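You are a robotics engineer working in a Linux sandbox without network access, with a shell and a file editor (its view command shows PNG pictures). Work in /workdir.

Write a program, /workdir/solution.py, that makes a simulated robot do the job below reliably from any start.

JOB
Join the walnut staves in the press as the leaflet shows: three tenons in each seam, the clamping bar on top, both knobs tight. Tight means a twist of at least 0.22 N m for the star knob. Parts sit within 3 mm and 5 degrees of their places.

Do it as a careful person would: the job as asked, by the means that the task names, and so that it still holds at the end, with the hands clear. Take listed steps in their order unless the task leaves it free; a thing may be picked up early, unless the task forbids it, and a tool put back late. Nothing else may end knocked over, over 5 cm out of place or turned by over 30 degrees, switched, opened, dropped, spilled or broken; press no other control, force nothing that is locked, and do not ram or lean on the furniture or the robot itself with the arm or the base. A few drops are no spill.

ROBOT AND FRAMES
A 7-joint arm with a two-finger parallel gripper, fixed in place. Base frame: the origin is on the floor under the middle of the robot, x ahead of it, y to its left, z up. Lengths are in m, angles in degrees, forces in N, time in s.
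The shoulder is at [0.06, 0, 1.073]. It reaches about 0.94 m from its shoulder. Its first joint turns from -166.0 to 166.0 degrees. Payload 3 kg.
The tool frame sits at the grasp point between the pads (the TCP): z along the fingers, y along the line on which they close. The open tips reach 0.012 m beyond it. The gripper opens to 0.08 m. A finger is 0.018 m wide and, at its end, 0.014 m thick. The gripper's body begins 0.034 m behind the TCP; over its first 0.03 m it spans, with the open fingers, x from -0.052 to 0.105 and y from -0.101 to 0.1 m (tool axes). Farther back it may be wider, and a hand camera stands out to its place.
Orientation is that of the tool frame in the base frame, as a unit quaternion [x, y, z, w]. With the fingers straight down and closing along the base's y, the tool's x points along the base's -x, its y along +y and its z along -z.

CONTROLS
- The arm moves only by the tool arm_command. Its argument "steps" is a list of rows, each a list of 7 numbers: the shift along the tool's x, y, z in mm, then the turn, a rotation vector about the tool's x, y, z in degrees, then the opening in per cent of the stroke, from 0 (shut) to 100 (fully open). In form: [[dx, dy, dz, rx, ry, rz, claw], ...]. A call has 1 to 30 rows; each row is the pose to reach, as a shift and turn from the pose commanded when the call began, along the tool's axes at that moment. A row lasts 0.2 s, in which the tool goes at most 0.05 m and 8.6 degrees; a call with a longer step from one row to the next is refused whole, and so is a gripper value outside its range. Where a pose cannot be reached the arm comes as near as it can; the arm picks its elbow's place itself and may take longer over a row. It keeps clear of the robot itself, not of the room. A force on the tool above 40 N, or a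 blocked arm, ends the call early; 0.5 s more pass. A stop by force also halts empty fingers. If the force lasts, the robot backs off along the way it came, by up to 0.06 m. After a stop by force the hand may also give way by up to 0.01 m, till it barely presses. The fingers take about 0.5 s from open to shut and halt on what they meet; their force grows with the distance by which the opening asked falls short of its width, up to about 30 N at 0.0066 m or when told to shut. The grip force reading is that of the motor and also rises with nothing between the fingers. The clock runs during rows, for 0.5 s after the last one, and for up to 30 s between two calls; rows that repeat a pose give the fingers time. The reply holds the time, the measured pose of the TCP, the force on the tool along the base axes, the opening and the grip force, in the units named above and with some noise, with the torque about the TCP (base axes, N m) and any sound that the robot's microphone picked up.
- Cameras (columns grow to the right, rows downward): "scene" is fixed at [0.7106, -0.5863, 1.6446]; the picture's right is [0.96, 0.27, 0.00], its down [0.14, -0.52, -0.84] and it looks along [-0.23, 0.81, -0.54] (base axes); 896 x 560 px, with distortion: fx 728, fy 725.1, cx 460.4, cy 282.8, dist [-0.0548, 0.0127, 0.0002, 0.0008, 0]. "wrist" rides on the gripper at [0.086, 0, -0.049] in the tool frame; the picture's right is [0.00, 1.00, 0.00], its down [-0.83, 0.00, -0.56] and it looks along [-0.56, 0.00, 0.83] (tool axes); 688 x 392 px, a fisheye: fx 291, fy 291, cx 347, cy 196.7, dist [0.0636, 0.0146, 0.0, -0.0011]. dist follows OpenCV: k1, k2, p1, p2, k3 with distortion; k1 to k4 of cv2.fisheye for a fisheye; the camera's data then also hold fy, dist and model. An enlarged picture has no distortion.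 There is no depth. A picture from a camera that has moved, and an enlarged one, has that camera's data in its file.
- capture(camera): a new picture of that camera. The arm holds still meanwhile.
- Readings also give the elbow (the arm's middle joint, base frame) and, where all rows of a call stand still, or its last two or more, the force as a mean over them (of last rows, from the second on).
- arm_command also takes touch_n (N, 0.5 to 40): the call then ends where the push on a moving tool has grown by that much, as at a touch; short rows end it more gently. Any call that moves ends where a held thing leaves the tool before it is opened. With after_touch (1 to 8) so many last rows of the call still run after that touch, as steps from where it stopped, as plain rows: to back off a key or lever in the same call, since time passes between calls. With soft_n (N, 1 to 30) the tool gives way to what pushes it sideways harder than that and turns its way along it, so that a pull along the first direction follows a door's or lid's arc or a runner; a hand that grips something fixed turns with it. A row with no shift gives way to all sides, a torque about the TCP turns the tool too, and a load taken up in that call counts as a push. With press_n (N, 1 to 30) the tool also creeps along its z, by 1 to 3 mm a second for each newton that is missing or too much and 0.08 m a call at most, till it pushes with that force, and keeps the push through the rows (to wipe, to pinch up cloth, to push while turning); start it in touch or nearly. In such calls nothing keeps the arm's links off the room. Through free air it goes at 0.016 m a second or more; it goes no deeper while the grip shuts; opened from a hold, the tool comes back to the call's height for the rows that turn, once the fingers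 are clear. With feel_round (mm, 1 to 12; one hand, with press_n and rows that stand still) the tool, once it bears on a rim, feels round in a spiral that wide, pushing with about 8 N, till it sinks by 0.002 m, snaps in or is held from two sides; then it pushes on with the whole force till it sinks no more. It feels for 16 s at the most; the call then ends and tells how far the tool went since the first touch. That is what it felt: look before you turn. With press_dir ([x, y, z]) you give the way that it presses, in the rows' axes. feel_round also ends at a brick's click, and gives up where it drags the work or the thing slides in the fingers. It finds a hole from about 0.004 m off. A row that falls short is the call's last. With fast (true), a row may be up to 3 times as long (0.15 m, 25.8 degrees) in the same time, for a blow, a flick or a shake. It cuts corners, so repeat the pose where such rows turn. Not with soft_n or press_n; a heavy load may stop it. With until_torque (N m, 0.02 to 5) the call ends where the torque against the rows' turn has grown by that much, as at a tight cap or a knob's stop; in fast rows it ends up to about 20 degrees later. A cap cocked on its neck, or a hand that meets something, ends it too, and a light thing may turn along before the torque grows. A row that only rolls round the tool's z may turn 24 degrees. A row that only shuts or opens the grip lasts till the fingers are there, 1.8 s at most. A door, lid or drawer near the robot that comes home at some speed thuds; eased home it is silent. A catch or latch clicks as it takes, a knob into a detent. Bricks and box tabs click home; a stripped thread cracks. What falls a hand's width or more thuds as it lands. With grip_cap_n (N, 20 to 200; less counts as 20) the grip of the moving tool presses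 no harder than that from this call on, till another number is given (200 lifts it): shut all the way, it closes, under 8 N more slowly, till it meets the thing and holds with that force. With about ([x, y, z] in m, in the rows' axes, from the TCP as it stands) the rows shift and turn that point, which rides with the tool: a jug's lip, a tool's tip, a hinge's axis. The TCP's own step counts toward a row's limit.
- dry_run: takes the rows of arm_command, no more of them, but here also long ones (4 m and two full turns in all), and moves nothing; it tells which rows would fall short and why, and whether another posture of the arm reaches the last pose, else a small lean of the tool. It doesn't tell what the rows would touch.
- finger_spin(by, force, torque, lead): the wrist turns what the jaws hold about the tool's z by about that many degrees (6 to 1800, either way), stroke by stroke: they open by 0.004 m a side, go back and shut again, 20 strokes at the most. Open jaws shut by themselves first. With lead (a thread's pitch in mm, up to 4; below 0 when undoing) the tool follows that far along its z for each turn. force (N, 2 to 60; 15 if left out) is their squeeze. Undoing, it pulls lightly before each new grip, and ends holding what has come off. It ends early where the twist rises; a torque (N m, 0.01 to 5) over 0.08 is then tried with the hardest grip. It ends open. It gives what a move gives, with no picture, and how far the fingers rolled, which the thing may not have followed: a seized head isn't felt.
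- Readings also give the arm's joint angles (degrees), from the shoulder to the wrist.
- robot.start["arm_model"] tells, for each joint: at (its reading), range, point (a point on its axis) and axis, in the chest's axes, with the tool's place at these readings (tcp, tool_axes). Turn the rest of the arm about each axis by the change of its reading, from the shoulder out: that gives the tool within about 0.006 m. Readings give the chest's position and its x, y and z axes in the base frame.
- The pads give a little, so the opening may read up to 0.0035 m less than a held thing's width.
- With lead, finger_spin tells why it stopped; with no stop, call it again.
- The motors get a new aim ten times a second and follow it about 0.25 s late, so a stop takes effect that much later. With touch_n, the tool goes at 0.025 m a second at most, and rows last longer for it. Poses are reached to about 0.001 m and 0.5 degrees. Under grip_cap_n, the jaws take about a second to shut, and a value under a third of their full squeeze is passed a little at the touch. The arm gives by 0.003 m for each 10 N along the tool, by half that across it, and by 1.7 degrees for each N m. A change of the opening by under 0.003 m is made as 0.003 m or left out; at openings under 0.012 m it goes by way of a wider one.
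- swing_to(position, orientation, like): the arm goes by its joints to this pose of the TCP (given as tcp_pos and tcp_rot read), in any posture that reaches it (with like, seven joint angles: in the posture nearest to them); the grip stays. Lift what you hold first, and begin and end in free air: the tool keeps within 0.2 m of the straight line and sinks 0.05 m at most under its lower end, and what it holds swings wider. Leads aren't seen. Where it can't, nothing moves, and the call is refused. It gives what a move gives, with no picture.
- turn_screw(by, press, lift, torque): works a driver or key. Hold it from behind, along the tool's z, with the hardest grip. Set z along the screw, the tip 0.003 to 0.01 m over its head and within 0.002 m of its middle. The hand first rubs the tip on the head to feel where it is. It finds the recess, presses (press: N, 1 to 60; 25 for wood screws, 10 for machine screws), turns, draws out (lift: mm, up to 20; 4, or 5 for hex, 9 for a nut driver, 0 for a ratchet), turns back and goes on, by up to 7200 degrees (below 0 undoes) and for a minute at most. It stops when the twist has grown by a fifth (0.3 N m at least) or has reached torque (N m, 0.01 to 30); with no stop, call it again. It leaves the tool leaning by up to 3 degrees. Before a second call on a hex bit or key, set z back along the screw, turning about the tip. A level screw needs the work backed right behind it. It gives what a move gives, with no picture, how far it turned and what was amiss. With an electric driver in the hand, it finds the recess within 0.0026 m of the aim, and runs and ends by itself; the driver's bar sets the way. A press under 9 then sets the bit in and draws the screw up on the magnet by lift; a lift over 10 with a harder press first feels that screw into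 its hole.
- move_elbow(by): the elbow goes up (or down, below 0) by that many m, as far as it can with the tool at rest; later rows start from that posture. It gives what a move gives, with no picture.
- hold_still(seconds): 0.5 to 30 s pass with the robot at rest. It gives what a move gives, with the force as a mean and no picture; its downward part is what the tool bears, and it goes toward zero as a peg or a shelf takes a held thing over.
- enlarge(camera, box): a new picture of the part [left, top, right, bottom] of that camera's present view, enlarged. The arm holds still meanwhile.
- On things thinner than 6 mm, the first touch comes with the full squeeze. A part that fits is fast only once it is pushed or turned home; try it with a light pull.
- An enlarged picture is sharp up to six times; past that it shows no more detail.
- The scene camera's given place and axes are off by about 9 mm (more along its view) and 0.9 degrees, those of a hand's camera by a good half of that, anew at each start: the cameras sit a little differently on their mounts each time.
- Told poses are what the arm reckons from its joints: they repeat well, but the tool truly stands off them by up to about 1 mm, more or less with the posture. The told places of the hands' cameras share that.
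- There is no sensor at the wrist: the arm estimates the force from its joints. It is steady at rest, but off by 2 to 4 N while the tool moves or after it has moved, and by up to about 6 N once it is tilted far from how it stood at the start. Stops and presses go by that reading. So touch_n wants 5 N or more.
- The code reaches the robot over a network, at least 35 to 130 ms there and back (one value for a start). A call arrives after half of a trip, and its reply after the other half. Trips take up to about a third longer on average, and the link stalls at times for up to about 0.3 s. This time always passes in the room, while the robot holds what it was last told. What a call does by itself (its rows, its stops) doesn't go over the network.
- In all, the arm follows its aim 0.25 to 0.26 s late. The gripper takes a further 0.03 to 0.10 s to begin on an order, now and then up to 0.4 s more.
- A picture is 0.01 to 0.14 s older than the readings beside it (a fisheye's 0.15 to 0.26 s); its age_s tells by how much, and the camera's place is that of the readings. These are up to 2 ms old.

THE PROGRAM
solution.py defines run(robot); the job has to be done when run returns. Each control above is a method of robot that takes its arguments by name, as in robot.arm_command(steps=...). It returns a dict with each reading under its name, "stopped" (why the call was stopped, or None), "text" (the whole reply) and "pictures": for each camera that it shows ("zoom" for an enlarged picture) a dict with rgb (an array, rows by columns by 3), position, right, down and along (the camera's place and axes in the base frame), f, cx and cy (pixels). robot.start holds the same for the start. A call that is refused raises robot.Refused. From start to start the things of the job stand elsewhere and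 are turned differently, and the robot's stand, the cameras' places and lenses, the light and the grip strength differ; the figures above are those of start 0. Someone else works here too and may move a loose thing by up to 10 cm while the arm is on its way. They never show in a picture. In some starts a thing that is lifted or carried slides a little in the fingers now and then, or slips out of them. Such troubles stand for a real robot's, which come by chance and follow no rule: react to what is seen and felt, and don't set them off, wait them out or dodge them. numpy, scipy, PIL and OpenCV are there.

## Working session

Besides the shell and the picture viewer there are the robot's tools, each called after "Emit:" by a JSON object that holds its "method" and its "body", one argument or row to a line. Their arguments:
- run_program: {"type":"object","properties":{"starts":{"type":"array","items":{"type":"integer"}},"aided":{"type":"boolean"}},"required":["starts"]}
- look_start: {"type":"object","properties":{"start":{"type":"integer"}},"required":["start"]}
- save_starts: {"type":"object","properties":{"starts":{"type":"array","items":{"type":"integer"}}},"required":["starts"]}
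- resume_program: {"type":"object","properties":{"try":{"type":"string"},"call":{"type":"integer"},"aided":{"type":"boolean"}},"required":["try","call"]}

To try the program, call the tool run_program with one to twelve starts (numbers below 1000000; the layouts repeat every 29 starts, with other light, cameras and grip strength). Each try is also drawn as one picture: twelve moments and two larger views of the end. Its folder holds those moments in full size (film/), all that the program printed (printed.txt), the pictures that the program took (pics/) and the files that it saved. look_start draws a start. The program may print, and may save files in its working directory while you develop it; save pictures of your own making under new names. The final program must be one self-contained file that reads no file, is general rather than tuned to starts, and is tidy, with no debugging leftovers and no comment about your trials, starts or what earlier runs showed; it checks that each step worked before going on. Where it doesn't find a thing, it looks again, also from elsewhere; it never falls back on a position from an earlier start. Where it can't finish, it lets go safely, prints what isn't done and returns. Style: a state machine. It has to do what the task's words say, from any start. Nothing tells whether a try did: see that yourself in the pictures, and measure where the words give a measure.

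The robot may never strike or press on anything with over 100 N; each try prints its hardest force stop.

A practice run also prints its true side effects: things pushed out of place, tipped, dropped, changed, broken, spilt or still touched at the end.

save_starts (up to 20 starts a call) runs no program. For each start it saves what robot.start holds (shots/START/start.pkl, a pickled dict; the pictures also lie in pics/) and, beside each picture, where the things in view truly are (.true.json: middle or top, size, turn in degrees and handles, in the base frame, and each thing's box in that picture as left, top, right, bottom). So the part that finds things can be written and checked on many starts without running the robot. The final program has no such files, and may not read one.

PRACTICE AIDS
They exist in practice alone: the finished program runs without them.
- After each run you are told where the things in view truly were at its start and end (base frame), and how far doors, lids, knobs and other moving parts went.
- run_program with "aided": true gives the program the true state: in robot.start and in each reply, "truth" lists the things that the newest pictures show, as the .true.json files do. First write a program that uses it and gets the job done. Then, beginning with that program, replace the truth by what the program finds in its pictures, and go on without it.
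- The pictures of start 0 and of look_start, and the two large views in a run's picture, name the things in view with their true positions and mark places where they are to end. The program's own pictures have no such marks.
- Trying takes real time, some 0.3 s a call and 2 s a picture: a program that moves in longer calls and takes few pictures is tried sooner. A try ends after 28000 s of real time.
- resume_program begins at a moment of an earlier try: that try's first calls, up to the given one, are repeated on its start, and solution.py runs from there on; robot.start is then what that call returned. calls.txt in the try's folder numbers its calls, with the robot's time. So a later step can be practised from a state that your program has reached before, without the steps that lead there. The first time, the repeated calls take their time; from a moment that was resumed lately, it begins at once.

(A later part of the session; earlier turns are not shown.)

```bash
cd /workdir; cat src/40_arm.py src/45_room.py src/50_eyes.py src/55_find.py
```

```text
# ---------------------------------------------------------------- the arm


class Trouble(Exception):
    """A step did not work out; the state machine decides what follows."""


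STRIDE, TURN_STRIDE = 0.044, 7.6


def paced(path, stride):
    """Poses along a path (a function of 0 to 1), at most a stride apart, that start and end gently."""
    shares = np.linspace(0, 1, 13)
    marks = [path(share) for share in shares]
    steps = np.array([twist_of(inverse(a) @ b) for a, b in zip(marks, marks[1:])])
    cost = np.maximum(np.linalg.norm(steps[:, :3], axis=1) / stride, np.linalg.norm(steps[:, 3:], axis=1) / TURN_STRIDE)
    spent = np.r_[0, np.cumsum(cost + 1e-6)]
    for count in itertools.count(1):
        pace = np.minimum(1, (np.minimum(np.arange(count), np.arange(count)[::-1]) + 0.8) / 2.4)
        if pace.sum() >= spent[-1]:
            return [path(share) for share in np.interp(np.cumsum(pace) / pace.sum() * spent[-1], spent, shares)]


def straight(start, goal, stride=STRIDE):
    twist = twist_of(inverse(start) @ goal)
    return paced(lambda share: start @ from_twist(twist * share), stride)


class Chain:
    """The arm's kinematics, for postures with the elbow up. The swivel, the third joint's angle, sets it aside."""

    LIMIT_MARGIN = np.array([5, 5, 5, 0, 5, 5, 4], float)
    ELBOW_RANGE = (46.0, 173.0)
    FREE = [0, 1, 3, 4, 5, 6]

    def __init__(self, start):
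        model = start["arm_model"]
        chest = shift(*start["chest position"])
        chest[:3, :3] = np.array(start["chest axes"]).T
        self.at = np.array(model["at"], float)
        self.low, self.high = np.array(model["range"], float).T + [self.LIMIT_MARGIN, -self.LIMIT_MARGIN]
        self.low[3], self.high[3] = self.ELBOW_RANGE
        self.point = apply(chest, model["point"])
        self.axis = unit(model["axis"]) @ chest[:3, :3].T
        tool = shift(*model["tcp"])
        tool[:3, :3] = Rotation.from_matrix(np.array(model["tool_axes"]).T).as_matrix()
        self.tool = chest @ tool
        self.shoulder = self.point[0]

    def place(self, joints):
        """The tool's pose, and each joint's point and axis."""
        turns = Rotation.from_rotvec(self.axis * (joints - self.at)[:, None], degrees=True).as_matrix()
        pose, points, axes = np.eye(4), np.zeros((7, 3)), np.zeros((7, 3))
        for k in range(7):
            points[k], axes[k] = pose[:3, :3] @ self.point[k] + pose[:3, 3], pose[:3, :3] @ self.axis[k]
            link = np.eye(4)
            link[:3, :3], link[:3, 3] = turns[k], self.point[k] - turns[k] @ self.point[k]
            pose = pose @ link
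        return pose @ self.tool, points, axes

    def polar(self, point):
        """A point's bearing from the shoulder, its distance from it on the level, and its height."""
        x, y = point[:2] - self.shoulder[:2]
        return np.array([math.degrees(math.atan2(y, x)), math.hypot(x, y), point[2]])

    def from_polar(self, bearing, distance, height):
        return np.array([self.shoulder[0] + distance * math.cos(math.radians(bearing)),
                         self.shoulder[1] + distance * math.sin(math.radians(bearing)), height])

    def may_reach(self, pose):
        """A quick test of the wrist's distance from the shoulder."""
        crown = pose[:3, 3] - 0.21 * pose[:3, 2] - self.shoulder
        along = crown @ pose[:3, 2]
        return math.hypot(*crown[:2]) > 0.15 and math.hypot(math.sqrt(crown @ crown - along ** 2) - 0.088, along) < 0.715

    def solve(self, pose, swivel=0.0):
        """The joint angles for a tool pose, or None if it is out of comfortable reach."""
        roll = self.roll(pose)
        if not (self.may_reach(pose) and self.low[6] + 6 < roll < self.high[6] - 6):
            return None
        bearing, distance, _ = self.polar(pose[:3, 3] - 0.21 * pose[:3, 2])
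        joints = np.array([bearing - 0.7 * swivel, 150 * (distance - 0.5), swivel, 205 - 165 * distance, 0, 55, roll])
        for _ in range(14):
            tool, points, axes = self.place(joints)
            error = np.r_[pose[:3, 3] - tool[:3, 3], 0.3 * Rotation.from_matrix(pose[:3, :3] @ tool[:3, :3].T).as_rotvec()]
            if np.linalg.norm(error) < 1 * MM:
                return joints if np.all((joints >= self.low) & (joints <= self.high)) else None
            slope = np.hstack([np.cross(axes, tool[:3, 3] - points), 0.3 * axes])[self.FREE]
            step = np.degrees(np.linalg.solve(slope @ slope.T + 1e-4 * np.eye(6), slope @ error))
            joints[self.FREE] += step * min(1.0, 25 / np.abs(step).max())
        return None

    def roll(self, pose):
        """Roughly the angle of the last joint at a tool pose."""
        return wrap(self.polar(pose[:3, 3] - 0.21 * pose[:3, 2])[0] - yaw_of(pose) + 225) - 45

    def sweep(self, start, goal, round_shoulder=False):
        """A way on which the hand turns in the sense that its last joint allows."""
        first, last = self.polar(start[:3, 3]), self.polar(goal[:3, 3])
        estimate = last[0] - first[0] - (self.roll(goal) - self.roll(start))
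        spin = estimate + wrap(yaw_of(goal) - yaw_of(start) - estimate)
        tilt = twist_of(inverse(start) @ turn(z=-spin) @ goal)[3:]

        def path(share):
            pose = turn(z=spin * share) @ start @ turn(*(tilt * share))
            pose[:3, 3] = (self.from_polar(*(first + (last - first) * share)) if round_shoulder
                           else start[:3, 3] + (goal[:3, 3] - start[:3, 3]) * share)
            return pose

        return paced(path, STRIDE)

    def limbs(self, joints):
        """Balls (x, y, z, radius) that fill the wrist, the forearm and, last, the upper arm and the base."""
        tool, points, axes = self.place(joints)
        elbow, wrist, sideways = points[3], points[5], axes[5]
        flange, crown = apply(tool, [(0, 0, -0.13), (0, 0, -0.25)])
        capsules = [(flange, crown, 0.047), ((flange + 2 * crown) / 3, wrist, 0.052),
                    (wrist, wrist + 0.085 * sideways, 0.055),
                    (wrist + 0.08 * sideways, wrist - 0.22 * axes[4] + 0.03 * sideways, 0.045),
                    (wrist - 0.22 * axes[4], elbow, 0.065),
                    (elbow, self.shoulder, 0.11), (self.shoulder, self.shoulder - 0.33 * UP, 0.11)]
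        return np.vstack([np.column_stack([np.linspace(start, end, 6), np.full(6, radius)]) for start, end, radius in capsules])


class Arm:
    """Moves the tool to poses of the base frame and keeps the newest readings."""

    FULL_OPENING = 0.08
    ROWS = 30

    def __init__(self, robot):
        self.robot = robot
        self.chain = Chain(robot.start)
        self.note(robot.start)
        self.opening, self.swivel = self.width, 0.0

    def note(self, reply):
        self.pose = shift(*reply["tcp_pos"])
        self.pose[:3, :3] = Rotation.from_quat(reply["tcp_rot"]).as_matrix()
        self.joints = np.array(reply["joint angles"], float)
        self.width, self.moment = reply["width"], np.array(reply["moment"], float)
        self.stopped = reply["stopped"]

    def command(self, moves, **options):
        """One call, through poses given in the tool's frame as it stands."""
        claw = 100 * min(max(self.opening / self.FULL_OPENING, 0.0), 1.0)
        rows = [[*(twist[:3] / MM), *twist[3:], claw] for twist in map(twist_of, moves)]
        self.note(self.robot.arm_command(steps=np.round(rows, 3).tolist(), **options))

    def follow(self, poses, rest=0, **options):
        """Goes through the poses, one to a row, and rests for some rows. Tells whether it came to the end."""
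        poses = [self.pose, *poses, *[poses[-1]] * rest]
        while len(poses) > 1:
            back = inverse(poses[0])
            moves = [back @ pose for pose in poses[1:self.ROWS + 1]]
            moves = list(itertools.takewhile(lambda move: np.trace(move[:3, :3]) > -0.9, moves))
            self.command(moves, **options)
            if self.stopped:
                return False
            poses = poses[len(moves):]
        return True

    def move(self, *goals, rest=0, stride=STRIDE):
        """Straight moves through free air."""
        legs = zip([self.pose, *goals], goals)
        self.run_freely([pose for start, goal in legs for pose in straight(start, goal, stride)], rest)

    def touch(self, *goals, force=8.0):
        """Slow straight moves that end at a touch. Tells how far from the last goal the tool has stayed."""
        legs = zip([self.pose, *goals], goals)
        self.follow([pose for start, goal in legs for pose in straight(start, goal, 0.005)], rest=2, touch_n=force)
        return np.linalg.norm(self.pose[:3, 3] - goals[-1][:3, 3])

    def press(self, force, way, rows=5, **options):
        """Pushes with a force along a direction of the base frame."""
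        self.command([np.eye(4)] * rows, press_n=force, press_dir=(way @ self.pose[:3, :3]).tolist(), **options)

    def roll(self, angle, **options):
        """Turns the hand about its own axis. Tells whether it came to the end."""
        angles = np.linspace(0, angle, 1 + math.ceil(abs(angle) / 23))[1:]
        return self.follow([self.pose @ turn(z=part) for part in angles], **options)

    def twist_after(self, angle):
        """Rolls the hand by a small angle; gives the torque that then stands against a forward roll."""
        self.command([turn(z=angle)] * 3)
        return -self.moment @ self.pose[:3, 2]

    def travel(self, route):
        """Takes a planned route, with the elbow up on its middle leg."""
        rise, across, drop, swivel = route
        if self.swivel:
            self.run_freely(rise)
            self.set_elbow(0.0)
            rise = []
        self.run_freely([*rise, *across])
        self.set_elbow(swivel)
        self.run_freely(drop, rest=3)

    def set_elbow(self, swivel):
        """Brings the elbow to where the planner reckons with it, in steps so small that the tool stays."""
        self.swivel, chain, pose = swivel, self.chain, self.pose
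        joints = chain.solve(pose, swivel)
        if joints is None or np.linalg.norm(chain.place(joints)[1][3] - chain.place(self.joints)[1][3]) < 0.025:
            return
        stray = np.linalg.norm(chain.place((joints + self.joints) / 2)[0][:3, 3] - pose[:3, 3])
        for step in np.linspace(self.joints[2], swivel, 1 + math.ceil(math.sqrt(stray / 0.005)))[1:]:
            like = chain.solve(pose, step)
            if like is not None:
                self.note(self.robot.swing_to(position=pose[:3, 3].tolist(), like=like.tolist(),
                                              orientation=Rotation.from_matrix(pose[:3, :3]).as_quat().tolist()))

    def run_freely(self, poses, rest=0):
        if not self.follow(poses, rest):
            raise Trouble(f"the arm was stopped: {self.stopped}")

    def rest(self, rows=2):
        if rows:
            self.command([np.eye(4)] * rows)

    def set_opening(self, opening, rows=2):
        self.opening = opening
        self.rest(rows)
# ---------------------------------------------------------------- keeping clear

HAND_MARGIN, LIMB_MARGIN = 3 * MM, 8 * MM
SWIVELS = (0.0, 25.0, -25.0, 50.0, -50.0, 70.0, -70.0)


class Blocks:
    """Boxes at any angle, made from pairs of a pose and boxes (low, high) in its frame."""

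    def __init__(self, placed):
        self.centre = np.vstack([apply(pose, boxes.mean(axis=1)) for pose, boxes in placed])
        self.half = np.vstack([(boxes[:, 1] - boxes[:, 0]) / 2 for _, boxes in placed])
        self.axes = np.vstack([np.tile(pose[:3, :3], (len(boxes), 1, 1)) for pose, boxes in placed])

    def gaps_to_points(self, points):
        """For each point, the distance to the nearest box."""
        local = np.einsum("mki,nmk->nmi", self.axes, points[:, None] - self.centre)
        return np.linalg.norm(np.maximum(np.abs(local) - self.half, 0), axis=2).min(axis=1)

    def gaps_to_boxes(self, pose, boxes):
        """For each box in the pose's frame, the gap to the nearest box along the best separating axis."""
        mine, theirs = (boxes[:, 1] - boxes[:, 0])[:, None] / 2, self.half
        turned = pose[:3, :3].T @ self.axes
        size = np.abs(turned)
        apart = apply(inverse(pose), self.centre) - boxes.mean(axis=1)[:, None]
        my_faces = np.abs(apart) - mine - np.einsum("mij,mj->mi", size, theirs)
        their_faces = np.abs(np.einsum("nmi,mij->nmj", apart, turned)) - theirs - np.einsum("ni,mij->nmj", mine[:, 0], size)
        one, two = [1, 2, 0], [2, 0, 1]
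        edges = (np.abs(apart[..., two, None] * turned[:, one] - apart[..., one, None] * turned[:, two])
                 - mine[..., one, None] * size[:, two] - mine[..., two, None] * size[:, one]
                 - theirs[:, None, one] * size[..., two] - theirs[:, None, two] * size[..., one])
        length = np.sqrt(np.maximum(1 - turned ** 2, 0))
        edges = np.where(length > 0.05, edges / np.maximum(length, 0.05), -1.0)
        return np.maximum(np.maximum(my_faces, their_faces).max(axis=2), edges.max(axis=(2, 3))).min(axis=1)


class Room:
    """Tells whether the arm, with what it holds, keeps clear of some bodies, by a share of the usual margins."""

    def __init__(self, chain, bodies, margins=1.0):
        self.chain, self.hand_margin, self.limb_margin = chain, margins * HAND_MARGIN, margins * LIMB_MARGIN
        self.blocks = Blocks([(body.pose, body.shape.bulk) for body in bodies])

    def hand_gap(self, tool, opening):
        """The room that is left round the hand; the fingers need less of it than its body."""
        gaps = self.blocks.gaps_to_boxes(tool, np.vstack([hand_blocks(opening), HAND_EXTRAS]))
        return min(gaps[1:-len(HAND_EXTRAS)].min(), min(gaps[0], *gaps[-len(HAND_EXTRAS):]) - self.hand_margin)

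    def body_gap(self, pose, shape):
        return self.blocks.gaps_to_boxes(pose, shape.bulk).min()

    def limb_gap(self, tool, swivel):
        """The room that is left round the wrist and the forearm; negative for a pose out of reach."""
        joints = self.chain.solve(tool, swivel)
        if joints is None:
            return -1.0
        balls = self.chain.limbs(joints)[:-12]
        return (self.blocks.gaps_to_points(balls[:, :3]) - balls[:, 3]).min() - self.limb_margin

    def swivel_for(self, tools, opening, load=None, gap=0.5 * MM, swivels=SWIVELS):
        """A swivel with which all the tool poses are in reach and leave the gap (one, or one for each); else None."""
        tests = list(zip(tools, np.broadcast_to(gap, len(tools))))
        if (all(self.hand_gap(tool, opening) >= gap for tool, gap in tests)
                and (load is None or all(self.body_gap(tool @ load.pose, load.shape) >= gap for tool, gap in tests))):
            for swivel in swivels:
                if all(self.limb_gap(tool, swivel) >= min(gap, 5 * MM) for tool, gap in tests):
                    return swivel
        return None

    def admits(self, tools, opening, load=None, gap=0.5 * MM, swivel=0.0):
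        return self.swivel_for(tools, opening, load, gap, (swivel,)) is not None
# ---------------------------------------------------------------- the cameras

WRIST_CAMERA_AT = (0.086, 0.0, -0.049)
WRIST_CAMERA_SLANT = 34.2
SHARPEST_ZOOM = 6.0


class Eyes:
    """Takes enlarged pictures of given places, with the arm at rest."""

    def __init__(self, robot, arm):
        self.robot, self.arm = robot, arm
        pictures = robot.start["pictures"]
        self.lens = {name: Lens(picture) for name, picture in pictures.items()}
        self.scene_told = told_pose(pictures["scene"])
        in_tool = inverse(arm.pose) @ told_pose(pictures["wrist"])
        in_tool[:3, 3] = WRIST_CAMERA_AT
        self.scene_is_sure = False
        self.mount = {"wrist": Mount([5 * MM] * 3 + [0.6] * 3, in_tool), "scene": Mount([12 * MM] * 3 + [1.0] * 3)}

    def camera_pose(self, camera, tool):
        mount = self.mount[camera]
        return (tool @ mount.in_tool if camera == "wrist" else self.scene_told) @ mount.error

    def shoot(self, points, camera="wrist", margin=3.0):
        """An enlarged picture that holds those of the points that the camera has in view."""
        lens = self.lens[camera]
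        pixels = lens.project(apply(inverse(self.camera_pose(camera, self.arm.pose)), points))
        pixels = pixels[lens.inside(pixels, -20)]
        if not len(pixels):
            raise Trouble(f"the place is outside the {camera} camera's view")
        low, high = np.maximum(pixels.min(axis=0) - margin, 0), np.minimum(pixels.max(axis=0) + margin, lens.size)
        half = np.maximum((high - low) / 2, lens.size / SHARPEST_ZOOM / 2)
        middle = np.clip((low + high) / 2, half, lens.size - half)
        box = [int(round(value)) for value in (*(middle - half), *(middle + half))]
        picture = self.robot.enlarge(camera=camera, box=box)["pictures"]["zoom"]
        return View(picture, self.mount[camera], self.arm.pose, self.arm.width, self.arm.chain.limbs(self.arm.joints))

    def facing(self, target, distance, yaw, slant=WRIST_CAMERA_SLANT):
        """The tool pose from which the wrist camera looks at a target, slanted from straight down."""
        tool = turn(z=yaw) @ FINGERS_DOWN @ turn(y=WRIST_CAMERA_SLANT - slant)
        camera = self.camera_pose("wrist", tool)
        tool[:3, 3] = target - distance * camera[:3, 2] - camera[:3, 3]
        return tool


def box_points(pose, half):
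    """The corners, edge middles and face middles of a box about a pose."""
    return apply(pose, np.array(list(itertools.product((-1, 0, 1), repeat=3))) * half)
# ---------------------------------------------------------------- finding things on the bench


def ramp(value, zero, one):
    return np.clip((value - zero) / (one - zero), 0, 1)


def tints(rgb):
    """Red against green and green against blue."""
    light = np.log(rgb.astype(np.float32) + 4)
    return light[..., :2] - light[..., 1:]


def tint_image(view):
    """A view's tints, relative to the grey that prevails in it."""
    smooth = cv2.GaussianBlur(view.rgb, (0, 0), 0.8)
    tint = tints(smooth)
    plain = (smooth.min(axis=2) > 30) & (smooth.max(axis=2) < 245)
    grey = np.array([0.02, 0.05], np.float32)
    for width in (0.2, 0.1, 0.06):
        near = plain & (np.abs(tint - grey).max(axis=2) < width)
        if near.mean() > 0.03:
            grey = np.median(tint[near], axis=0)
    return tint - grey


def maple(red, yellow):
    return ramp(yellow, 0.06, 0.13) * ramp(red / np.maximum(yellow, 0.01), 0.85, 0.6) * ramp(red, -0.06, -0.02)


def walnut(red, yellow):
    return ramp(red, 0.05, 0.11) * ramp(red / np.maximum(yellow, 0.01), 0.55, 0.8) * ramp(red, 0.5, 0.38)


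def orange(red, yellow):
    return ramp(red, 0.28, 0.42) * ramp(yellow, 0.1, 0.2)


class Plan:
    """A map, seen from above, of where something of one material may stand between two heights."""

    def __init__(self, views, material, frame, half, heights, cell=2 * MM):
        self.cell, self.frame, self.half = cell, at_height(frame, max(heights)), np.array(half, float)
        x, y = np.meshgrid(*(np.arange(-extent, extent, cell) for extent in half))
        self.points = apply(self.frame, np.stack([x, y, 0 * x], axis=-1))
        total, count = np.zeros(x.shape, np.float32), np.zeros(x.shape, np.float32)
        for view in views:
            seen = view.sees(self.points[::3, ::3].reshape(-1, 3)).reshape(x[::3, ::3].shape)
            seen = cv2.resize(seen.astype(np.float32), x.shape[::-1]) > 0.9
            colour = material(*np.moveaxis(tint_image(view), 2, 0)).astype(np.float32)
            levels = [sample(colour, view.pixels(self.points + (height - max(heights)) * UP)) for height in heights]
            total += seen * (levels[-1] + 2 * np.min(levels, axis=0)) / 3
            count += seen
        self.share = total / np.maximum(count, 1)

    def blank(self, body):
        """Takes the place of a known body off the map."""
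        low, high = body.shape.bulk[0, :, :2]
        local = apply(inverse(body.pose), self.points)[..., :2]
        if lean_of(body.pose) < 10:
            self.share[np.all((local > low) & (local < high), axis=-1)] = 0

    def rectangles(self, length, width, count, period=180.0, least=0.25):
        """The poses at which a rectangle is best filled with the colour and least surrounded by it."""
        reach = int((math.hypot(length, width) / 2 + 0.015) / self.cell)
        x, y = np.meshgrid(*[np.arange(-reach, reach + 1) * self.cell] * 2)
        best, best_yaw = np.full(self.share.shape, -1, np.float32), np.zeros(self.share.shape)
        for yaw in np.arange(0, period, math.degrees(0.018 / length)):
            cos, sin = math.cos(math.radians(yaw)), math.sin(math.radians(yaw))
            beyond_end, beyond_side = np.abs(cos * x + sin * y) - length / 2, np.abs(cos * y - sin * x) - width / 2
            inside = np.maximum(beyond_end, beyond_side) < 0
            sides = (beyond_end < 0) & (np.abs(beyond_side - 0.007) < 0.004)
            ends = (beyond_side < 0) & (np.abs(beyond_end - 0.008) < 0.005)
            kernel = inside / inside.sum() - 0.45 * sides / sides.sum() - 0.15 * ends / ends.sum()
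            merit = cv2.filter2D(self.share, -1, kernel.astype(np.float32), borderType=cv2.BORDER_CONSTANT)
            best, best_yaw = np.maximum(best, merit), np.where(merit > best, yaw, best_yaw)
        peaks = np.argwhere((best >= cv2.dilate(best, np.ones((9, 9), np.uint8))) & (best > least))
        peaks = sorted(peaks, key=lambda peak: -best[tuple(peak)])[:count]
        return [self.frame @ upright(*(peak[::-1] * self.cell - self.half), 0, best_yaw[tuple(peak)]) for peak in peaks]
```

```bash
cd /workdir; cat src/60_bench.py
```

```text
# ---------------------------------------------------------------- the bench and what is on it


class Kind:
    """A sort of part: its shape, size, colour, and the turn about its upright after which it looks the same."""

    def __init__(self, name, shape, size, material, period=180.0):
        self.name, self.shape, self.material, self.period = name, shape, material, period
        self.length, self.width, self.height = size


STAVE_SIZE = (STAVE_LENGTH, STAVE_THICKNESS, STAVE_HEIGHT)
FIRST_STAVE = Kind("first outer stave", stave_shape(), STAVE_SIZE, walnut)
INNER_STAVE = Kind("inner stave", stave_shape(), STAVE_SIZE, walnut)
LAST_STAVE = Kind("last outer stave", stave_shape(mortised=False), STAVE_SIZE, walnut)
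MORTISED_STAVE = Kind("stave with mortises", stave_shape(), STAVE_SIZE, walnut)
TENON = Kind("tenon", tenon_shape(), (TENON_WIDTH, TENON_THICKNESS, TENON_LENGTH), walnut)
BAR = Kind("bar", bar_shape(), (BAR_LENGTH, BAR_WIDTH, BAR_HEIGHT), maple)
KNOB = Kind("knob", knob_shape(), (34 * MM, 34 * MM, KNOB_HEIGHT), orange, 60.0)
RACK = Kind("rack", rack_shape(), (RACK_LENGTH, RACK_WIDTH, RACK_HEIGHT), maple)
STAVES = (FIRST_STAVE, INNER_STAVE, LAST_STAVE, MORTISED_STAVE)

# The bench and its surroundings in the press's frame, whose y points away from the robot.
BENCH_LOW, BENCH_HIGH = np.array([-0.6, -0.25]), np.array([0.6, 0.385])
SURROUNDINGS = np.array([((-1.5, -0.27, -0.5), (0.62, 0.6, -PRESS_HEIGHT)),    # the top
                         ((-1.5, -0.27, -0.5), (-0.68, 0.6, 0.05)),            # things on the next bench
                         ((-1.5, 0.35, -0.5), (1.5, 0.6, 1.5)),                # the wall and the window
                         ((0.65, -0.03, -0.5), (1.2, 0.6, 1.0))])              # the extractor
LEAFLET_LINE = shift(0, 0.165, -PRESS_HEIGHT) @ turn(x=LEAFLET_RISE)


class Part(Body):
    def __init__(self, kind, pose):
        super().__init__(kind.shape, pose)
        self.kind = kind

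    def become(self, kind):
        self.kind, self.shape = kind, kind.shape

    def middle(self):
        return self.pose @ shift(z=-self.kind.height / 2)

    def outline(self, margin=0.0):
        return box_points(self.middle(), np.array([self.kind.length, self.kind.width, self.kind.height]) / 2 + margin)


def obstacle(pose, boxes):
    """A body that is only kept clear of."""
    shape = Shape()
    shape.bulk = np.array(boxes)
    return Body(shape, pose)


STANDING = (20 * MM, 20 * MM, 0.4 * MM, 0.08, 0.08, 10.0)


def fit_standing(part, views, others, doubt=4 * MM, tolerance=0.6 * MM):
    """Fits a part that stands on a level surface to the views; tells how well it then agrees with them."""
    turning = min(math.degrees(doubt / part.shape.radius), part.kind.period / 4)
    search(part, views, (doubt, doubt, 0, 0, 0, turning), others)
    if part.kind.length > 4 * part.kind.width:
        refine({part: (part.pose.copy(), STANDING)}, views, others, reaches=(2 * MM,))
        search(part, views, (3 * doubt, 0, 0, 0, 0, 0), others)
    refine({part: (part.pose.copy(), STANDING)}, views, others)
    return quality_of(part, views, others, tolerance)


def quality_of(part, views, others, tolerance=0.6 * MM):
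    """How well the views confirm a part's pose, from 0 to 1. Its ends have to be confirmed as well."""
    share, count = agreement(part, views, others, tolerance=tolerance)
    end_share, end_count = agreement(part, views, others, "end", 1.5 * tolerance)
    return min(share * min(1.0, count / (0.15 * len(part.shape.point))), end_share + 0.2 if end_count > 3 else 1.0)


def find_parts(kind, count, views, frame, half, known):
    """Up to count parts of a kind that stand on the bench within half of the frame, the clearest first."""
    top = TABLE + kind.height
    plan = Plan(views, kind.material, frame, half, (top - 0.5 * kind.height, top))
    for body in known:
        plan.blank(body)
    found = []
    for _ in range(count):
        trials = []
        for pose in plan.rectangles(kind.length, kind.width, 4, kind.period):
            part = Part(kind, pose)
            quality = fit_standing(part, views, [*known, *found], tolerance=1 * MM)
            trials.append((1.0 if kind is KNOB else quality, part))
            if trials[-1][0] > 0.85:
                break
        quality, part = max(trials, key=lambda trial: trial[0], default=(0, None))
        if quality < 0.55:
            break
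        found.append(part)
        plan.blank(part)
    return found


def brightness(view, points):
    return sample(view.contrast_image(0.7), view.pixels(points))[..., 0]


def mortise_darkness(stave, views, others):
    """How much darker than the wood a stave's top is at the places of mortises (as a logarithm)."""
    places = MORTISE_PITCH * np.arange(-1, 2)[:, None] + np.array([0, 4, -4, 25, -25]) * MM
    points = apply(stave.pose, places[..., None] * [1, 0, 0])
    steps = []
    for view in views:
        light = brightness(view, points)
        seen = view.sees(points.reshape(-1, 3) + 1 * MM * UP, others).reshape(places.shape).all(axis=1)
        steps += list((light[:, 3:].mean(axis=1) - light[:, :3].mean(axis=1))[seen])
    return float(np.median(steps)) if steps else math.nan


def tick_points(stave, lower):
    """Sample points across the places of a stave's six upper or lower chalk ticks: tick, height, offset."""
    side, place, height, offset = np.meshgrid((1, -1), (-1, 0, 1), np.linspace(3, 10, 8), np.linspace(-4, 4, 41), indexing="ij")
    points = np.stack([place * MORTISE_PITCH + offset * MM, side * STAVE_THICKNESS / 2,
                       height * MM - STAVE_HEIGHT if lower else -height * MM], axis=-1)
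    return apply(stave.pose, points.reshape(6, 8, 41, 3))


def tick_ratios(stave, view, others):
    """For each upper chalk tick that the view shows clearly, how the tick below it compares."""
    ratios = []
    for pair in zip(tick_points(stave, False), tick_points(stave, True)):
        if all(view.sees(points[::7, ::20].reshape(-1, 3), [stave, *others]).all() for points in pair):
            profiles = [brightness(view, points).mean(axis=0) for points in pair]
            upper, lower = (np.max(profile[12:29] - (profile[4:21] + profile[20:37]) / 2) for profile in profiles)
            if upper > 0.05:
                ratios.append(lower / upper)
    return ratios


def job_steps():
    """The parts in the leaflet's order, each with its place in the press's frame."""
    steps = []
    for level, kind in enumerate((FIRST_STAVE, INNER_STAVE, INNER_STAVE, LAST_STAVE), 1):
        top = level * STAVE_HEIGHT
        steps.append((kind, shift(z=top)))
        if kind is not LAST_STAVE:
            steps += [(TENON, shift(place * MORTISE_PITCH, 0, top + TENON_OUT)) for place in (-1, 0, 1)]
    steps.append((BAR, shift(z=top + BAR_HEIGHT)))
    return steps + [(KNOB, shift(end * ROD_PLACE, 0, ROD_HEIGHT + KNOB_HEIGHT - KNOB_CATCH)) for end in (-1, 1)]


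KNOB_CATCH = 7.5 * MM
STEPS = job_steps()
BAR_STEP = len(STEPS) - 3


class Bench:
    """What is known of the things on the bench. The built parts are in the order of the steps."""

    def __init__(self, press, shoulder):
        self.press = press
        self.leaflet = None
        self.back = obstacle(press.pose @ LEAFLET_LINE, [((-0.6, 0, -0.12), (0.6, LEAFLET_HEIGHT, 0.015))])
        self.surroundings = obstacle(press.pose, SURROUNDINGS)
        self.robot = obstacle(shift(*shoulder), [((-0.2, -0.13, -0.6), (0.11, 0.13, 0.12))])
        self.rack = self.held = None
        self.loose, self.built = [], []

    def things(self, *without):
        things = [self.press, self.leaflet, self.rack, *self.loose, *self.built]
        return [thing for thing in things if thing is not None and thing not in without]

    def obstacles(self, *without):
        """All that the arm has to keep clear of; while the leaflet is not found, it may be anywhere along the back."""
        fixed = [self.surroundings, self.robot] + ([] if self.leaflet else [self.back])
        return [thing for thing in fixed if thing not in without] + self.things(*without)

    def in_view(self, *without):
        """All that may hide something from a camera."""
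        return self.things(*without) + [part for part in [self.held] if part not in (None, *without)]

    def missing(self):
        """The parts that are still needed, and neither on the bench nor in the hand."""
        needed = collections.Counter(kind for kind, _ in STEPS[len(self.built):])
        return needed - collections.Counter(part.kind for part in (*self.loose, self.held) if part)

    def in_rack(self, part):
        return (part.kind is TENON and self.rack is not None and lean_of(part.pose) < 10
                and min(np.linalg.norm((self.rack.pose @ slot - part.pose)[:3, 3]) for slot in RACK_SLOTS) < 0.012)

    def forget(self, part):
        """Strikes off a thing that is not where it was; the rack goes with its tenons."""
        gone = [other for other in self.loose if other is part or part is self.rack and self.in_rack(other)]
        self.loose = [other for other in self.loose if other not in gone]
        if part is self.rack:
            self.rack = None

    def take(self, part, tool):
        self.loose.remove(part)
        self.held, part.held, part.pose = part, True, inverse(tool) @ part.pose

    def put(self, tool, among):
        """The held part comes to stand upright where it is, among the loose or the built parts."""
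        part, pose = self.held, tool @ self.held.pose
        height = pose[2, 3] if among is self.built else TABLE + part.kind.height
        self.held, part.held, part.pose = None, False, upright(*pose[:2, 3], height, yaw_of(pose))
        among.append(part)

    def local(self, pose):
        return inverse(self.press.pose) @ pose

    def support(self):
        """The newest stave, with the place that it should have."""
        staves = [(part, place) for part, (kind, place) in zip(self.built, STEPS) if kind in STAVES]
        return staves[-1] if staves else (self.press, np.eye(4))

    def turns(self):
        """The steps that are still to do, by the kind of part that they take."""
        turns = {}
        for step in range(len(self.built), len(STEPS)):
            turns.setdefault(STEPS[step][0], []).append(step)
        return turns

    def foreseen(self, step, *without):
        """The obstacles that there will be when a step is due."""
        turns = self.turns()
        gone = [part for part in self.loose if turns.get(part.kind, [step])[-1] < step]
        coming = [Part(kind, self.press.pose @ place) for kind, place in STEPS[len(self.built):step]]
        return self.obstacles(*gone, *without) + coming

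    def on_top(self, part, margin):
        """Whether a part lies wholly on the bench top, that far from its edges."""
        corners = apply(inverse(self.press.pose), part.outline())[:, :2]
        return bool(np.all((corners > BENCH_LOW + margin) & (corners < BENCH_HIGH - margin)))
```

```bash
cd /workdir; cat src/70_plan.py
```

```text
# ---------------------------------------------------------------- choosing grips, places and routes

GRIP_WIDTH = {**dict.fromkeys(STAVES, STAVE_THICKNESS), TENON: TENON_THICKNESS, BAR: BAR_WIDTH, KNOB: 37.2 * MM}
GRIP_DEPTHS = {**dict.fromkeys(STAVES, (0.016, 0.008, 0.002)), TENON: (0.004, 0.001), BAR: (0.007, 0.002, -0.004, -0.008),
               KNOB: (0.004, -0.001)}
LOOK_HEIGHT = {**dict.fromkeys(STAVES, 0.09), TENON: 0.055, BAR: 0.11, KNOB: 0.055}
SEAT_DEPTH = {FIRST_STAVE: CHEEK_HEIGHT, INNER_STAVE: TENON_OUT, LAST_STAVE: TENON_OUT, TENON: TENON_LENGTH - TENON_OUT,
              BAR: ROD_HEIGHT - 4 * STAVE_HEIGHT, KNOB: KNOB_CATCH}
HOVER, SLIDE_LIFT = 8 * MM, 2 * MM
KNOB_START_ROLL = -140.0
KNOB_CLEAR = 0.052
DETOUR_COST = 2.2
LAST_RESORT = 0.3


class Grip:
    """A way to hold a part: the tool's pose in the part's frame, and a cost that grows with the risk.

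    The hand may come in leaning about the part's length; the part then rights itself between the pads.
    A grip that is not firm only serves to slide the part over the bench.
    """

    def __init__(self, kind, offset, depth, yaw, pitch, lean, play):
        self.hold = shift(offset, 0, -depth) @ turn(z=yaw) @ FINGERS_DOWN @ turn(y=pitch)
        self.lean = turn(x=lean)
        askew = abs(wrap(yaw, kind.period))
        self.width = GRIP_WIDTH[kind] + 4.3 * MM * math.sin(math.radians(3 * askew))
        self.opening = self.width + 2 * play + 0.026 * math.tan(math.radians(abs(lean)))
        self.firm = abs(offset) < 0.08 and depth > -0.005
        self.cost = (abs(offset) / 0.036 + abs(pitch) / 7 + abs(lean) / (2 if kind is TENON else 5) + 1.2 * (askew > 0)
                     + (GRIP_DEPTHS[kind][0] - depth) / 0.006 + (play < 0.005) + 3 * (not self.firm))

    def on(self, pose):
        return pose @ self.hold @ self.lean


@functools.cache
def grips_for(kind):
    """All grips on a kind of part, the best first."""
    along = () if kind in (TENON, KNOB) else (0.018, 0.036, 0.054, 0.072, 0.11, kind.length / 2 - 0.009)
    leans = (3, 6, 9, 12) if kind is TENON else (7, 13, 20, 27, 35)
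    offsets, leans = ([0, *(side * value for value in values for side in (1, -1))] for values in (along, leans))
    choices = itertools.product(offsets, GRIP_DEPTHS[kind], range(0, 360, 15 if kind is KNOB else 180),
                                (0, 12, 22, 32, -8), leans, (0.007, 0.003))
    grips = [Grip(kind, *choice) for choice in choices if choice[1] > -0.005 or not choice[4]]
    part = Blocks([(np.eye(4), kind.shape.bulk)])
    hand = np.vstack([hand_blocks(0)[:1], HAND_EXTRAS])
    return sorted((grip for grip in grips if part.gaps_to_boxes(grip.hold, hand).min() > 2 * HAND_MARGIN),
                  key=lambda grip: grip.cost)


class Errand:
    """A part, the grip, swivel and margins with which it is taken, and the pose and swivel with which it is set down.

    It goes to its seat in the press, or is carried or slid to a better place on the bench.
    """

    def __init__(self, part, take, goal, goal_swivel, way):
        self.part, self.goal, self.goal_swivel, self.way = part, goal, goal_swivel, way
        self.grip, self.swivel, self.margins = take


SEAT, CARRY, SLIDE = "seat", "carry", "slide"


def column_over(tool, height):
    return [raised(tool, rise) for rise in np.linspace(0, height, 4)]


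class Planner:
    def __init__(self, chain, bench):
        self.chain, self.bench = chain, bench

    def next_errand(self):
        """The step that is due, unless a part should first be moved to where the hand can get at it."""
        bench = self.bench
        for kind, steps in sorted(bench.turns().items(), key=lambda item: -item[1][0]):
            parts = [part for part in bench.loose if part.kind is kind and kind is not TENON]
            for part, step in zip(sorted(parts, key=lambda part: -self.cost(part, steps[-1])), steps):
                budget = self.cost(part, step) - DETOUR_COST
                for margins in (1.0, LAST_RESORT) if budget == math.inf else (1.0,):
                    errand = self.shift_aside(part, step, budget, margins)
                    if errand:
                        return errand
        step = len(bench.built)
        kind = STEPS[step][0]
        last = bench.turns()[kind][-1]
        for margins in (1.0, LAST_RESORT):
            errands = list(filter(None, (self.fetch(part, step, margins=margins) for part in bench.loose if part.kind is kind)))
            if errands:
                return min(errands, key=lambda errand: errand.grip.cost - 0.9 * min(self.cost(errand.part, last), 30))
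        return None

    def cost(self, part, step, pose=None, limit=math.inf):
        errand = self.fetch(part, step, pose, limit)
        return errand.grip.cost if errand else math.inf

    def takes(self, obstacles, kind, pose, grips, gap=0.5 * MM, margins=1.0):
        """Those of the grips with which a part at a pose can be reached and lifted, each with a swivel and the margins."""
        room = Room(self.chain, obstacles, margins)
        beside = Room(self.chain, [body for body in obstacles if body not in (self.bench.surroundings, self.bench.rack)])
        for grip in grips:
            tool = grip.on(pose)
            if self.chain.may_reach(tool):
                swivel = room.swivel_for(column_over(tool, LOOK_HEIGHT[kind]), grip.opening, gap=gap)
                if swivel is not None and beside.body_gap(tool @ inverse(grip.hold), kind.shape) > -2 * MM:
                    yield grip, swivel, margins

    def still_takes(self, errand):
        """Whether an errand's grip still has room, now that its part has been measured from close by."""
        part, grip = errand.part, errand.grip
        room = Room(self.chain, self.bench.obstacles(part), errand.margins)
        return room.admits(column_over(grip.on(part.pose), 0.05), grip.opening, gap=-1 * MM, swivel=errand.swivel)

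    def spin_grip(self, knob):
        """The tool pose and the swivel for a grip across the lobes of a knob on its rod, with room to roll both ways."""
        room = Room(self.chain, self.bench.obstacles(knob))
        tools = [upright(*knob.pose[:3, 3], yaw_of(knob.pose) + yaw) @ grips_for(KNOB)[0].hold for yaw in range(0, 360, 60)]
        tool = min(tools, key=lambda tool: abs(self.chain.roll(tool) + 75))
        return tool, room.swivel_for([tool], KNOB_CLEAR) or 0.0

    def seat_for(self, room, step, hold, width, near, gap=2 * MM):
        """A seat and a swivel for a part that is held in the given way; of several, the one with the least turning."""
        kind, place = STEPS[step]
        if kind is KNOB and lean_of(hold @ FINGERS_DOWN) > 4:
            return None
        wanted = KNOB_START_ROLL if kind is KNOB else self.chain.roll(near)
        seats = [self.bench.press.pose @ place @ turn(z=yaw) for yaw in range(0, 360, 30 if kind is KNOB else 180)]
        for seat in sorted(seats, key=lambda seat: abs(self.chain.roll(seat @ hold) - wanted)):
            swivel = room.swivel_for(column_over(seat @ hold, SEAT_DEPTH[kind] + HOVER), width + 0.014, gap=gap)
            if swivel is not None:
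                return seat, swivel
        return None

    def fetch(self, part, step, pose=None, limit=math.inf, margins=1.0):
        """The best way to bring a part to its seat when a step is due, or None.

        A later step and a new pose have to leave more room.
        """
        gap = 0.5 * MM + 2 * MM * (step > len(self.bench.built)) + 2.5 * MM * (pose is not None)
        pose = part.pose if pose is None else pose
        obstacles = self.bench.foreseen(step, part)
        room, seats = Room(self.chain, obstacles), {}
        grips = (grip for grip in grips_for(part.kind) if grip.firm and grip.cost < limit)
        for take in self.takes(obstacles, part.kind, pose, grips, gap, margins):
            grip = take[0]
            key = grip.hold.tobytes()
            if key not in seats:
                seats[key] = self.seat_for(room, step, grip.hold, grip.width, grip.on(pose))
            if seats[key]:
                return Errand(part, take, *seats[key], SEAT)
        return None

    def free_places(self, part):
        """Free places on the bench, the nearest first, each with whether it is a mere shift."""
        bench, here = self.bench, upright(*part.pose[:2, 3], TABLE + part.kind.height, yaw_of(part.pose))
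        places = [(far, bench.press.pose @ turn(z=way) @ shift(far) @ turn(z=-way) @ bench.local(here), True)
                  for far in np.arange(0.02, 0.15, 0.02) for way in range(0, 360, 30)]
        for x, y, yaw in itertools.product(np.arange(-0.52, 0.53, 0.04), np.arange(-0.2, 0.2, 0.03), (0, 90)):
            pose = at_height(bench.press.pose @ upright(x, y, 0, yaw), here[2, 3])
            places.append((0.15 + np.linalg.norm(pose[:3, 3] - here[:3, 3]), pose, False))
        room = Room(self.chain, bench.obstacles(part, bench.surroundings))
        return [(pose, shifted) for _, pose, shifted in sorted(places, key=lambda place: place[0])
                if bench.on_top(Part(part.kind, pose), 0.015) and room.body_gap(pose, part.shape) > 0.01]

    def shift_aside(self, part, step, budget, margins):
        """A way to move a part to where it can be fetched when its step is due, or at least gripped firmly.

        Both grips together have to cost less than the budget.
        """
        obstacles = self.bench.obstacles(part)
        grips = (grip for grip in grips_for(part.kind) if grip.cost < budget)
        takes = list(itertools.islice(self.takes(obstacles, part.kind, part.pose, grips, margins=margins), 30))
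        if not takes:
            return None
        takes = [take for take in takes if take[0].cost < takes[0][0].cost + 3]
        budget -= takes[0][0].cost
        room, can_carry = Room(self.chain, obstacles), any(take[0].firm for take in takes)
        places = [(pose, shifted) for pose, shifted in self.free_places(part) if shifted or can_carry]
        tests = [lambda pose, limit=limit: self.fetch(part, step, pose, min(limit, budget)) for limit in (1.1, 2.6, 5)]
        if not can_carry and budget == math.inf:
            firm = [grip for grip in grips_for(part.kind) if grip.firm and grip.cost < 8]
            tests.append(lambda pose: next(self.takes(obstacles, part.kind, pose, firm), None))
        for test, (pose, shifted) in itertools.product(tests, places):
            errands = (self.move_to(room, part, take, pose @ turn(z=yaw), shifted and not yaw)
                       for take in takes for yaw in np.arange(0, 360, part.kind.period))
            errand = test(pose) and next(filter(None, errands), None)
            if errand:
                return errand
        return None

    def move_to(self, room, part, take, pose, shifted):
        """The errand that slides or carries a part to a pose, if there is room for it."""
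        grip, swivel, _ = take
        column = column_over(pose @ grip.hold, LOOK_HEIGHT[part.kind])
        if shifted and not grip.firm and room.admits(column, grip.opening, swivel=swivel):
            way = straight(raised(grip.on(part.pose), SLIDE_LIFT), raised(column[0], SLIDE_LIFT), 0.015)
            beside = Room(self.chain, self.bench.obstacles(part, self.bench.surroundings))
            least = min(beside.body_gap(part.pose, part.shape), 3 * MM) - 1 * MM
            if (room.admits(way, grip.width, swivel=swivel)
                    and all(beside.body_gap(tool @ inverse(grip.hold), part.shape) > least for tool in way)):
                return Errand(part, take, pose, swivel, SLIDE)
        goal_swivel = room.swivel_for(column, grip.opening) if grip.firm else None
        return None if goal_swivel is None else Errand(part, take, pose, goal_swivel, CARRY)

    def destination(self, errand, near):
        """Brings an errand's goal into line with how its part truly lies in the hand."""
        part, width = errand.part, errand.grip.width
        room, hold = Room(self.chain, self.bench.obstacles()), inverse(part.pose)
        seat = errand.way == SEAT and self.seat_for(room, len(self.bench.built), hold, width, near, gap=0.0)
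        if seat:
            errand.goal, errand.goal_swivel = seat
            return
        planned = [errand.goal] if errand.way == CARRY and errand.goal is not None else []
        others = (pose @ turn(z=yaw) for pose, _ in self.free_places(Part(part.kind, near @ part.pose))
                  for yaw in np.arange(0, 360, part.kind.period))
        for pose in itertools.chain(planned, others):
            swivel = room.swivel_for(column_over(pose @ hold, LOOK_HEIGHT[part.kind]), width + 0.014, gap=-0.5 * MM)
            if swivel is not None:
                errand.goal, errand.goal_swivel, errand.way = pose, swivel, CARRY
                return
        raise Trouble(f"there is no place for the {part.kind.name}")

    def route(self, arm, goal, swivel=0.0):
        """Three legs to a goal in free air: up, round the front of the press or over it, and down."""
        room, load = Room(self.chain, self.bench.obstacles()), self.bench.held
        start, swivels, opening = arm.pose, (arm.swivel, swivel), max(arm.opening, arm.width)
        hang = 0.03 if load is None else max(tool[2, 3] - apply(tool, load.outline())[:, 2].min() for tool in (start, goal))
        rod_top = self.bench.press.pose[2, 3] + ROD_HEIGHT
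        lowest = max(min(start[2, 3], goal[2, 3]), rod_top - 0.125)
        over_all = max(start[2, 3], goal[2, 3], rod_top + KNOB_HEIGHT + 0.015 + hang)
        for need in (0.012, 0.004):
            for level in np.linspace(lowest, over_all, 1 + math.ceil((over_all - lowest) / 0.06)):
                ends = [self.hub(room, pose, level, swivel, opening, load) for pose, swivel in zip((start, goal), swivels)]
                for front in () if any(end is None for end in ends) else (None, -0.135, -0.17, -0.21):
                    across = self.across(*ends, front)
                    spare = [min(np.linalg.norm(pose[:2, 3] - end[:2, 3]) for end in ends) for pose in across]
                    if room.admits(across, opening, load, gap=np.minimum(0.15 * np.array(spare), need) - 1 * MM):
                        return straight(start, ends[0]), across, straight(ends[1], goal), swivel
        raise Trouble("there is no free way for the hand")

    def hub(self, room, pose, level, swivel, opening, load):
        """The place at a level or higher, above a pose or near that, which can be reached from it in a straight line."""
        bearing, distance, height = self.chain.polar(pose[:3, 3])
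        least = min(0.0, room.hand_gap(pose, opening), room.limb_gap(pose, swivel),
                    0.0 if load is None else room.body_gap(pose @ load.pose, load.shape)) - 1 * MM
        hub = pose.copy()
        for nearer in sorted(np.arange(-0.1, 0.25, 0.02), key=abs):
            hub[:3, 3] = self.chain.from_polar(bearing, distance - nearer, max(level, height))
            if (room.admits([hub], opening, load, gap=least)
                    and room.admits(straight(pose, hub), opening, load, gap=least, swivel=swivel)):
                return hub
        return None

    def across(self, start, goal, front):
        """A way, straight or through a lane that far in front of the press."""
        stops = [start, goal]
        if front is not None:
            away = self.bench.press.pose[:3, 1]
            stops[1:1] = [shift(*(away * min(front - self.bench.local(pose)[1, 3], 0))) @ pose for pose in stops]
        return [pose for first, last in zip(stops, stops[1:]) for pose in self.chain.sweep(first, last)]
```

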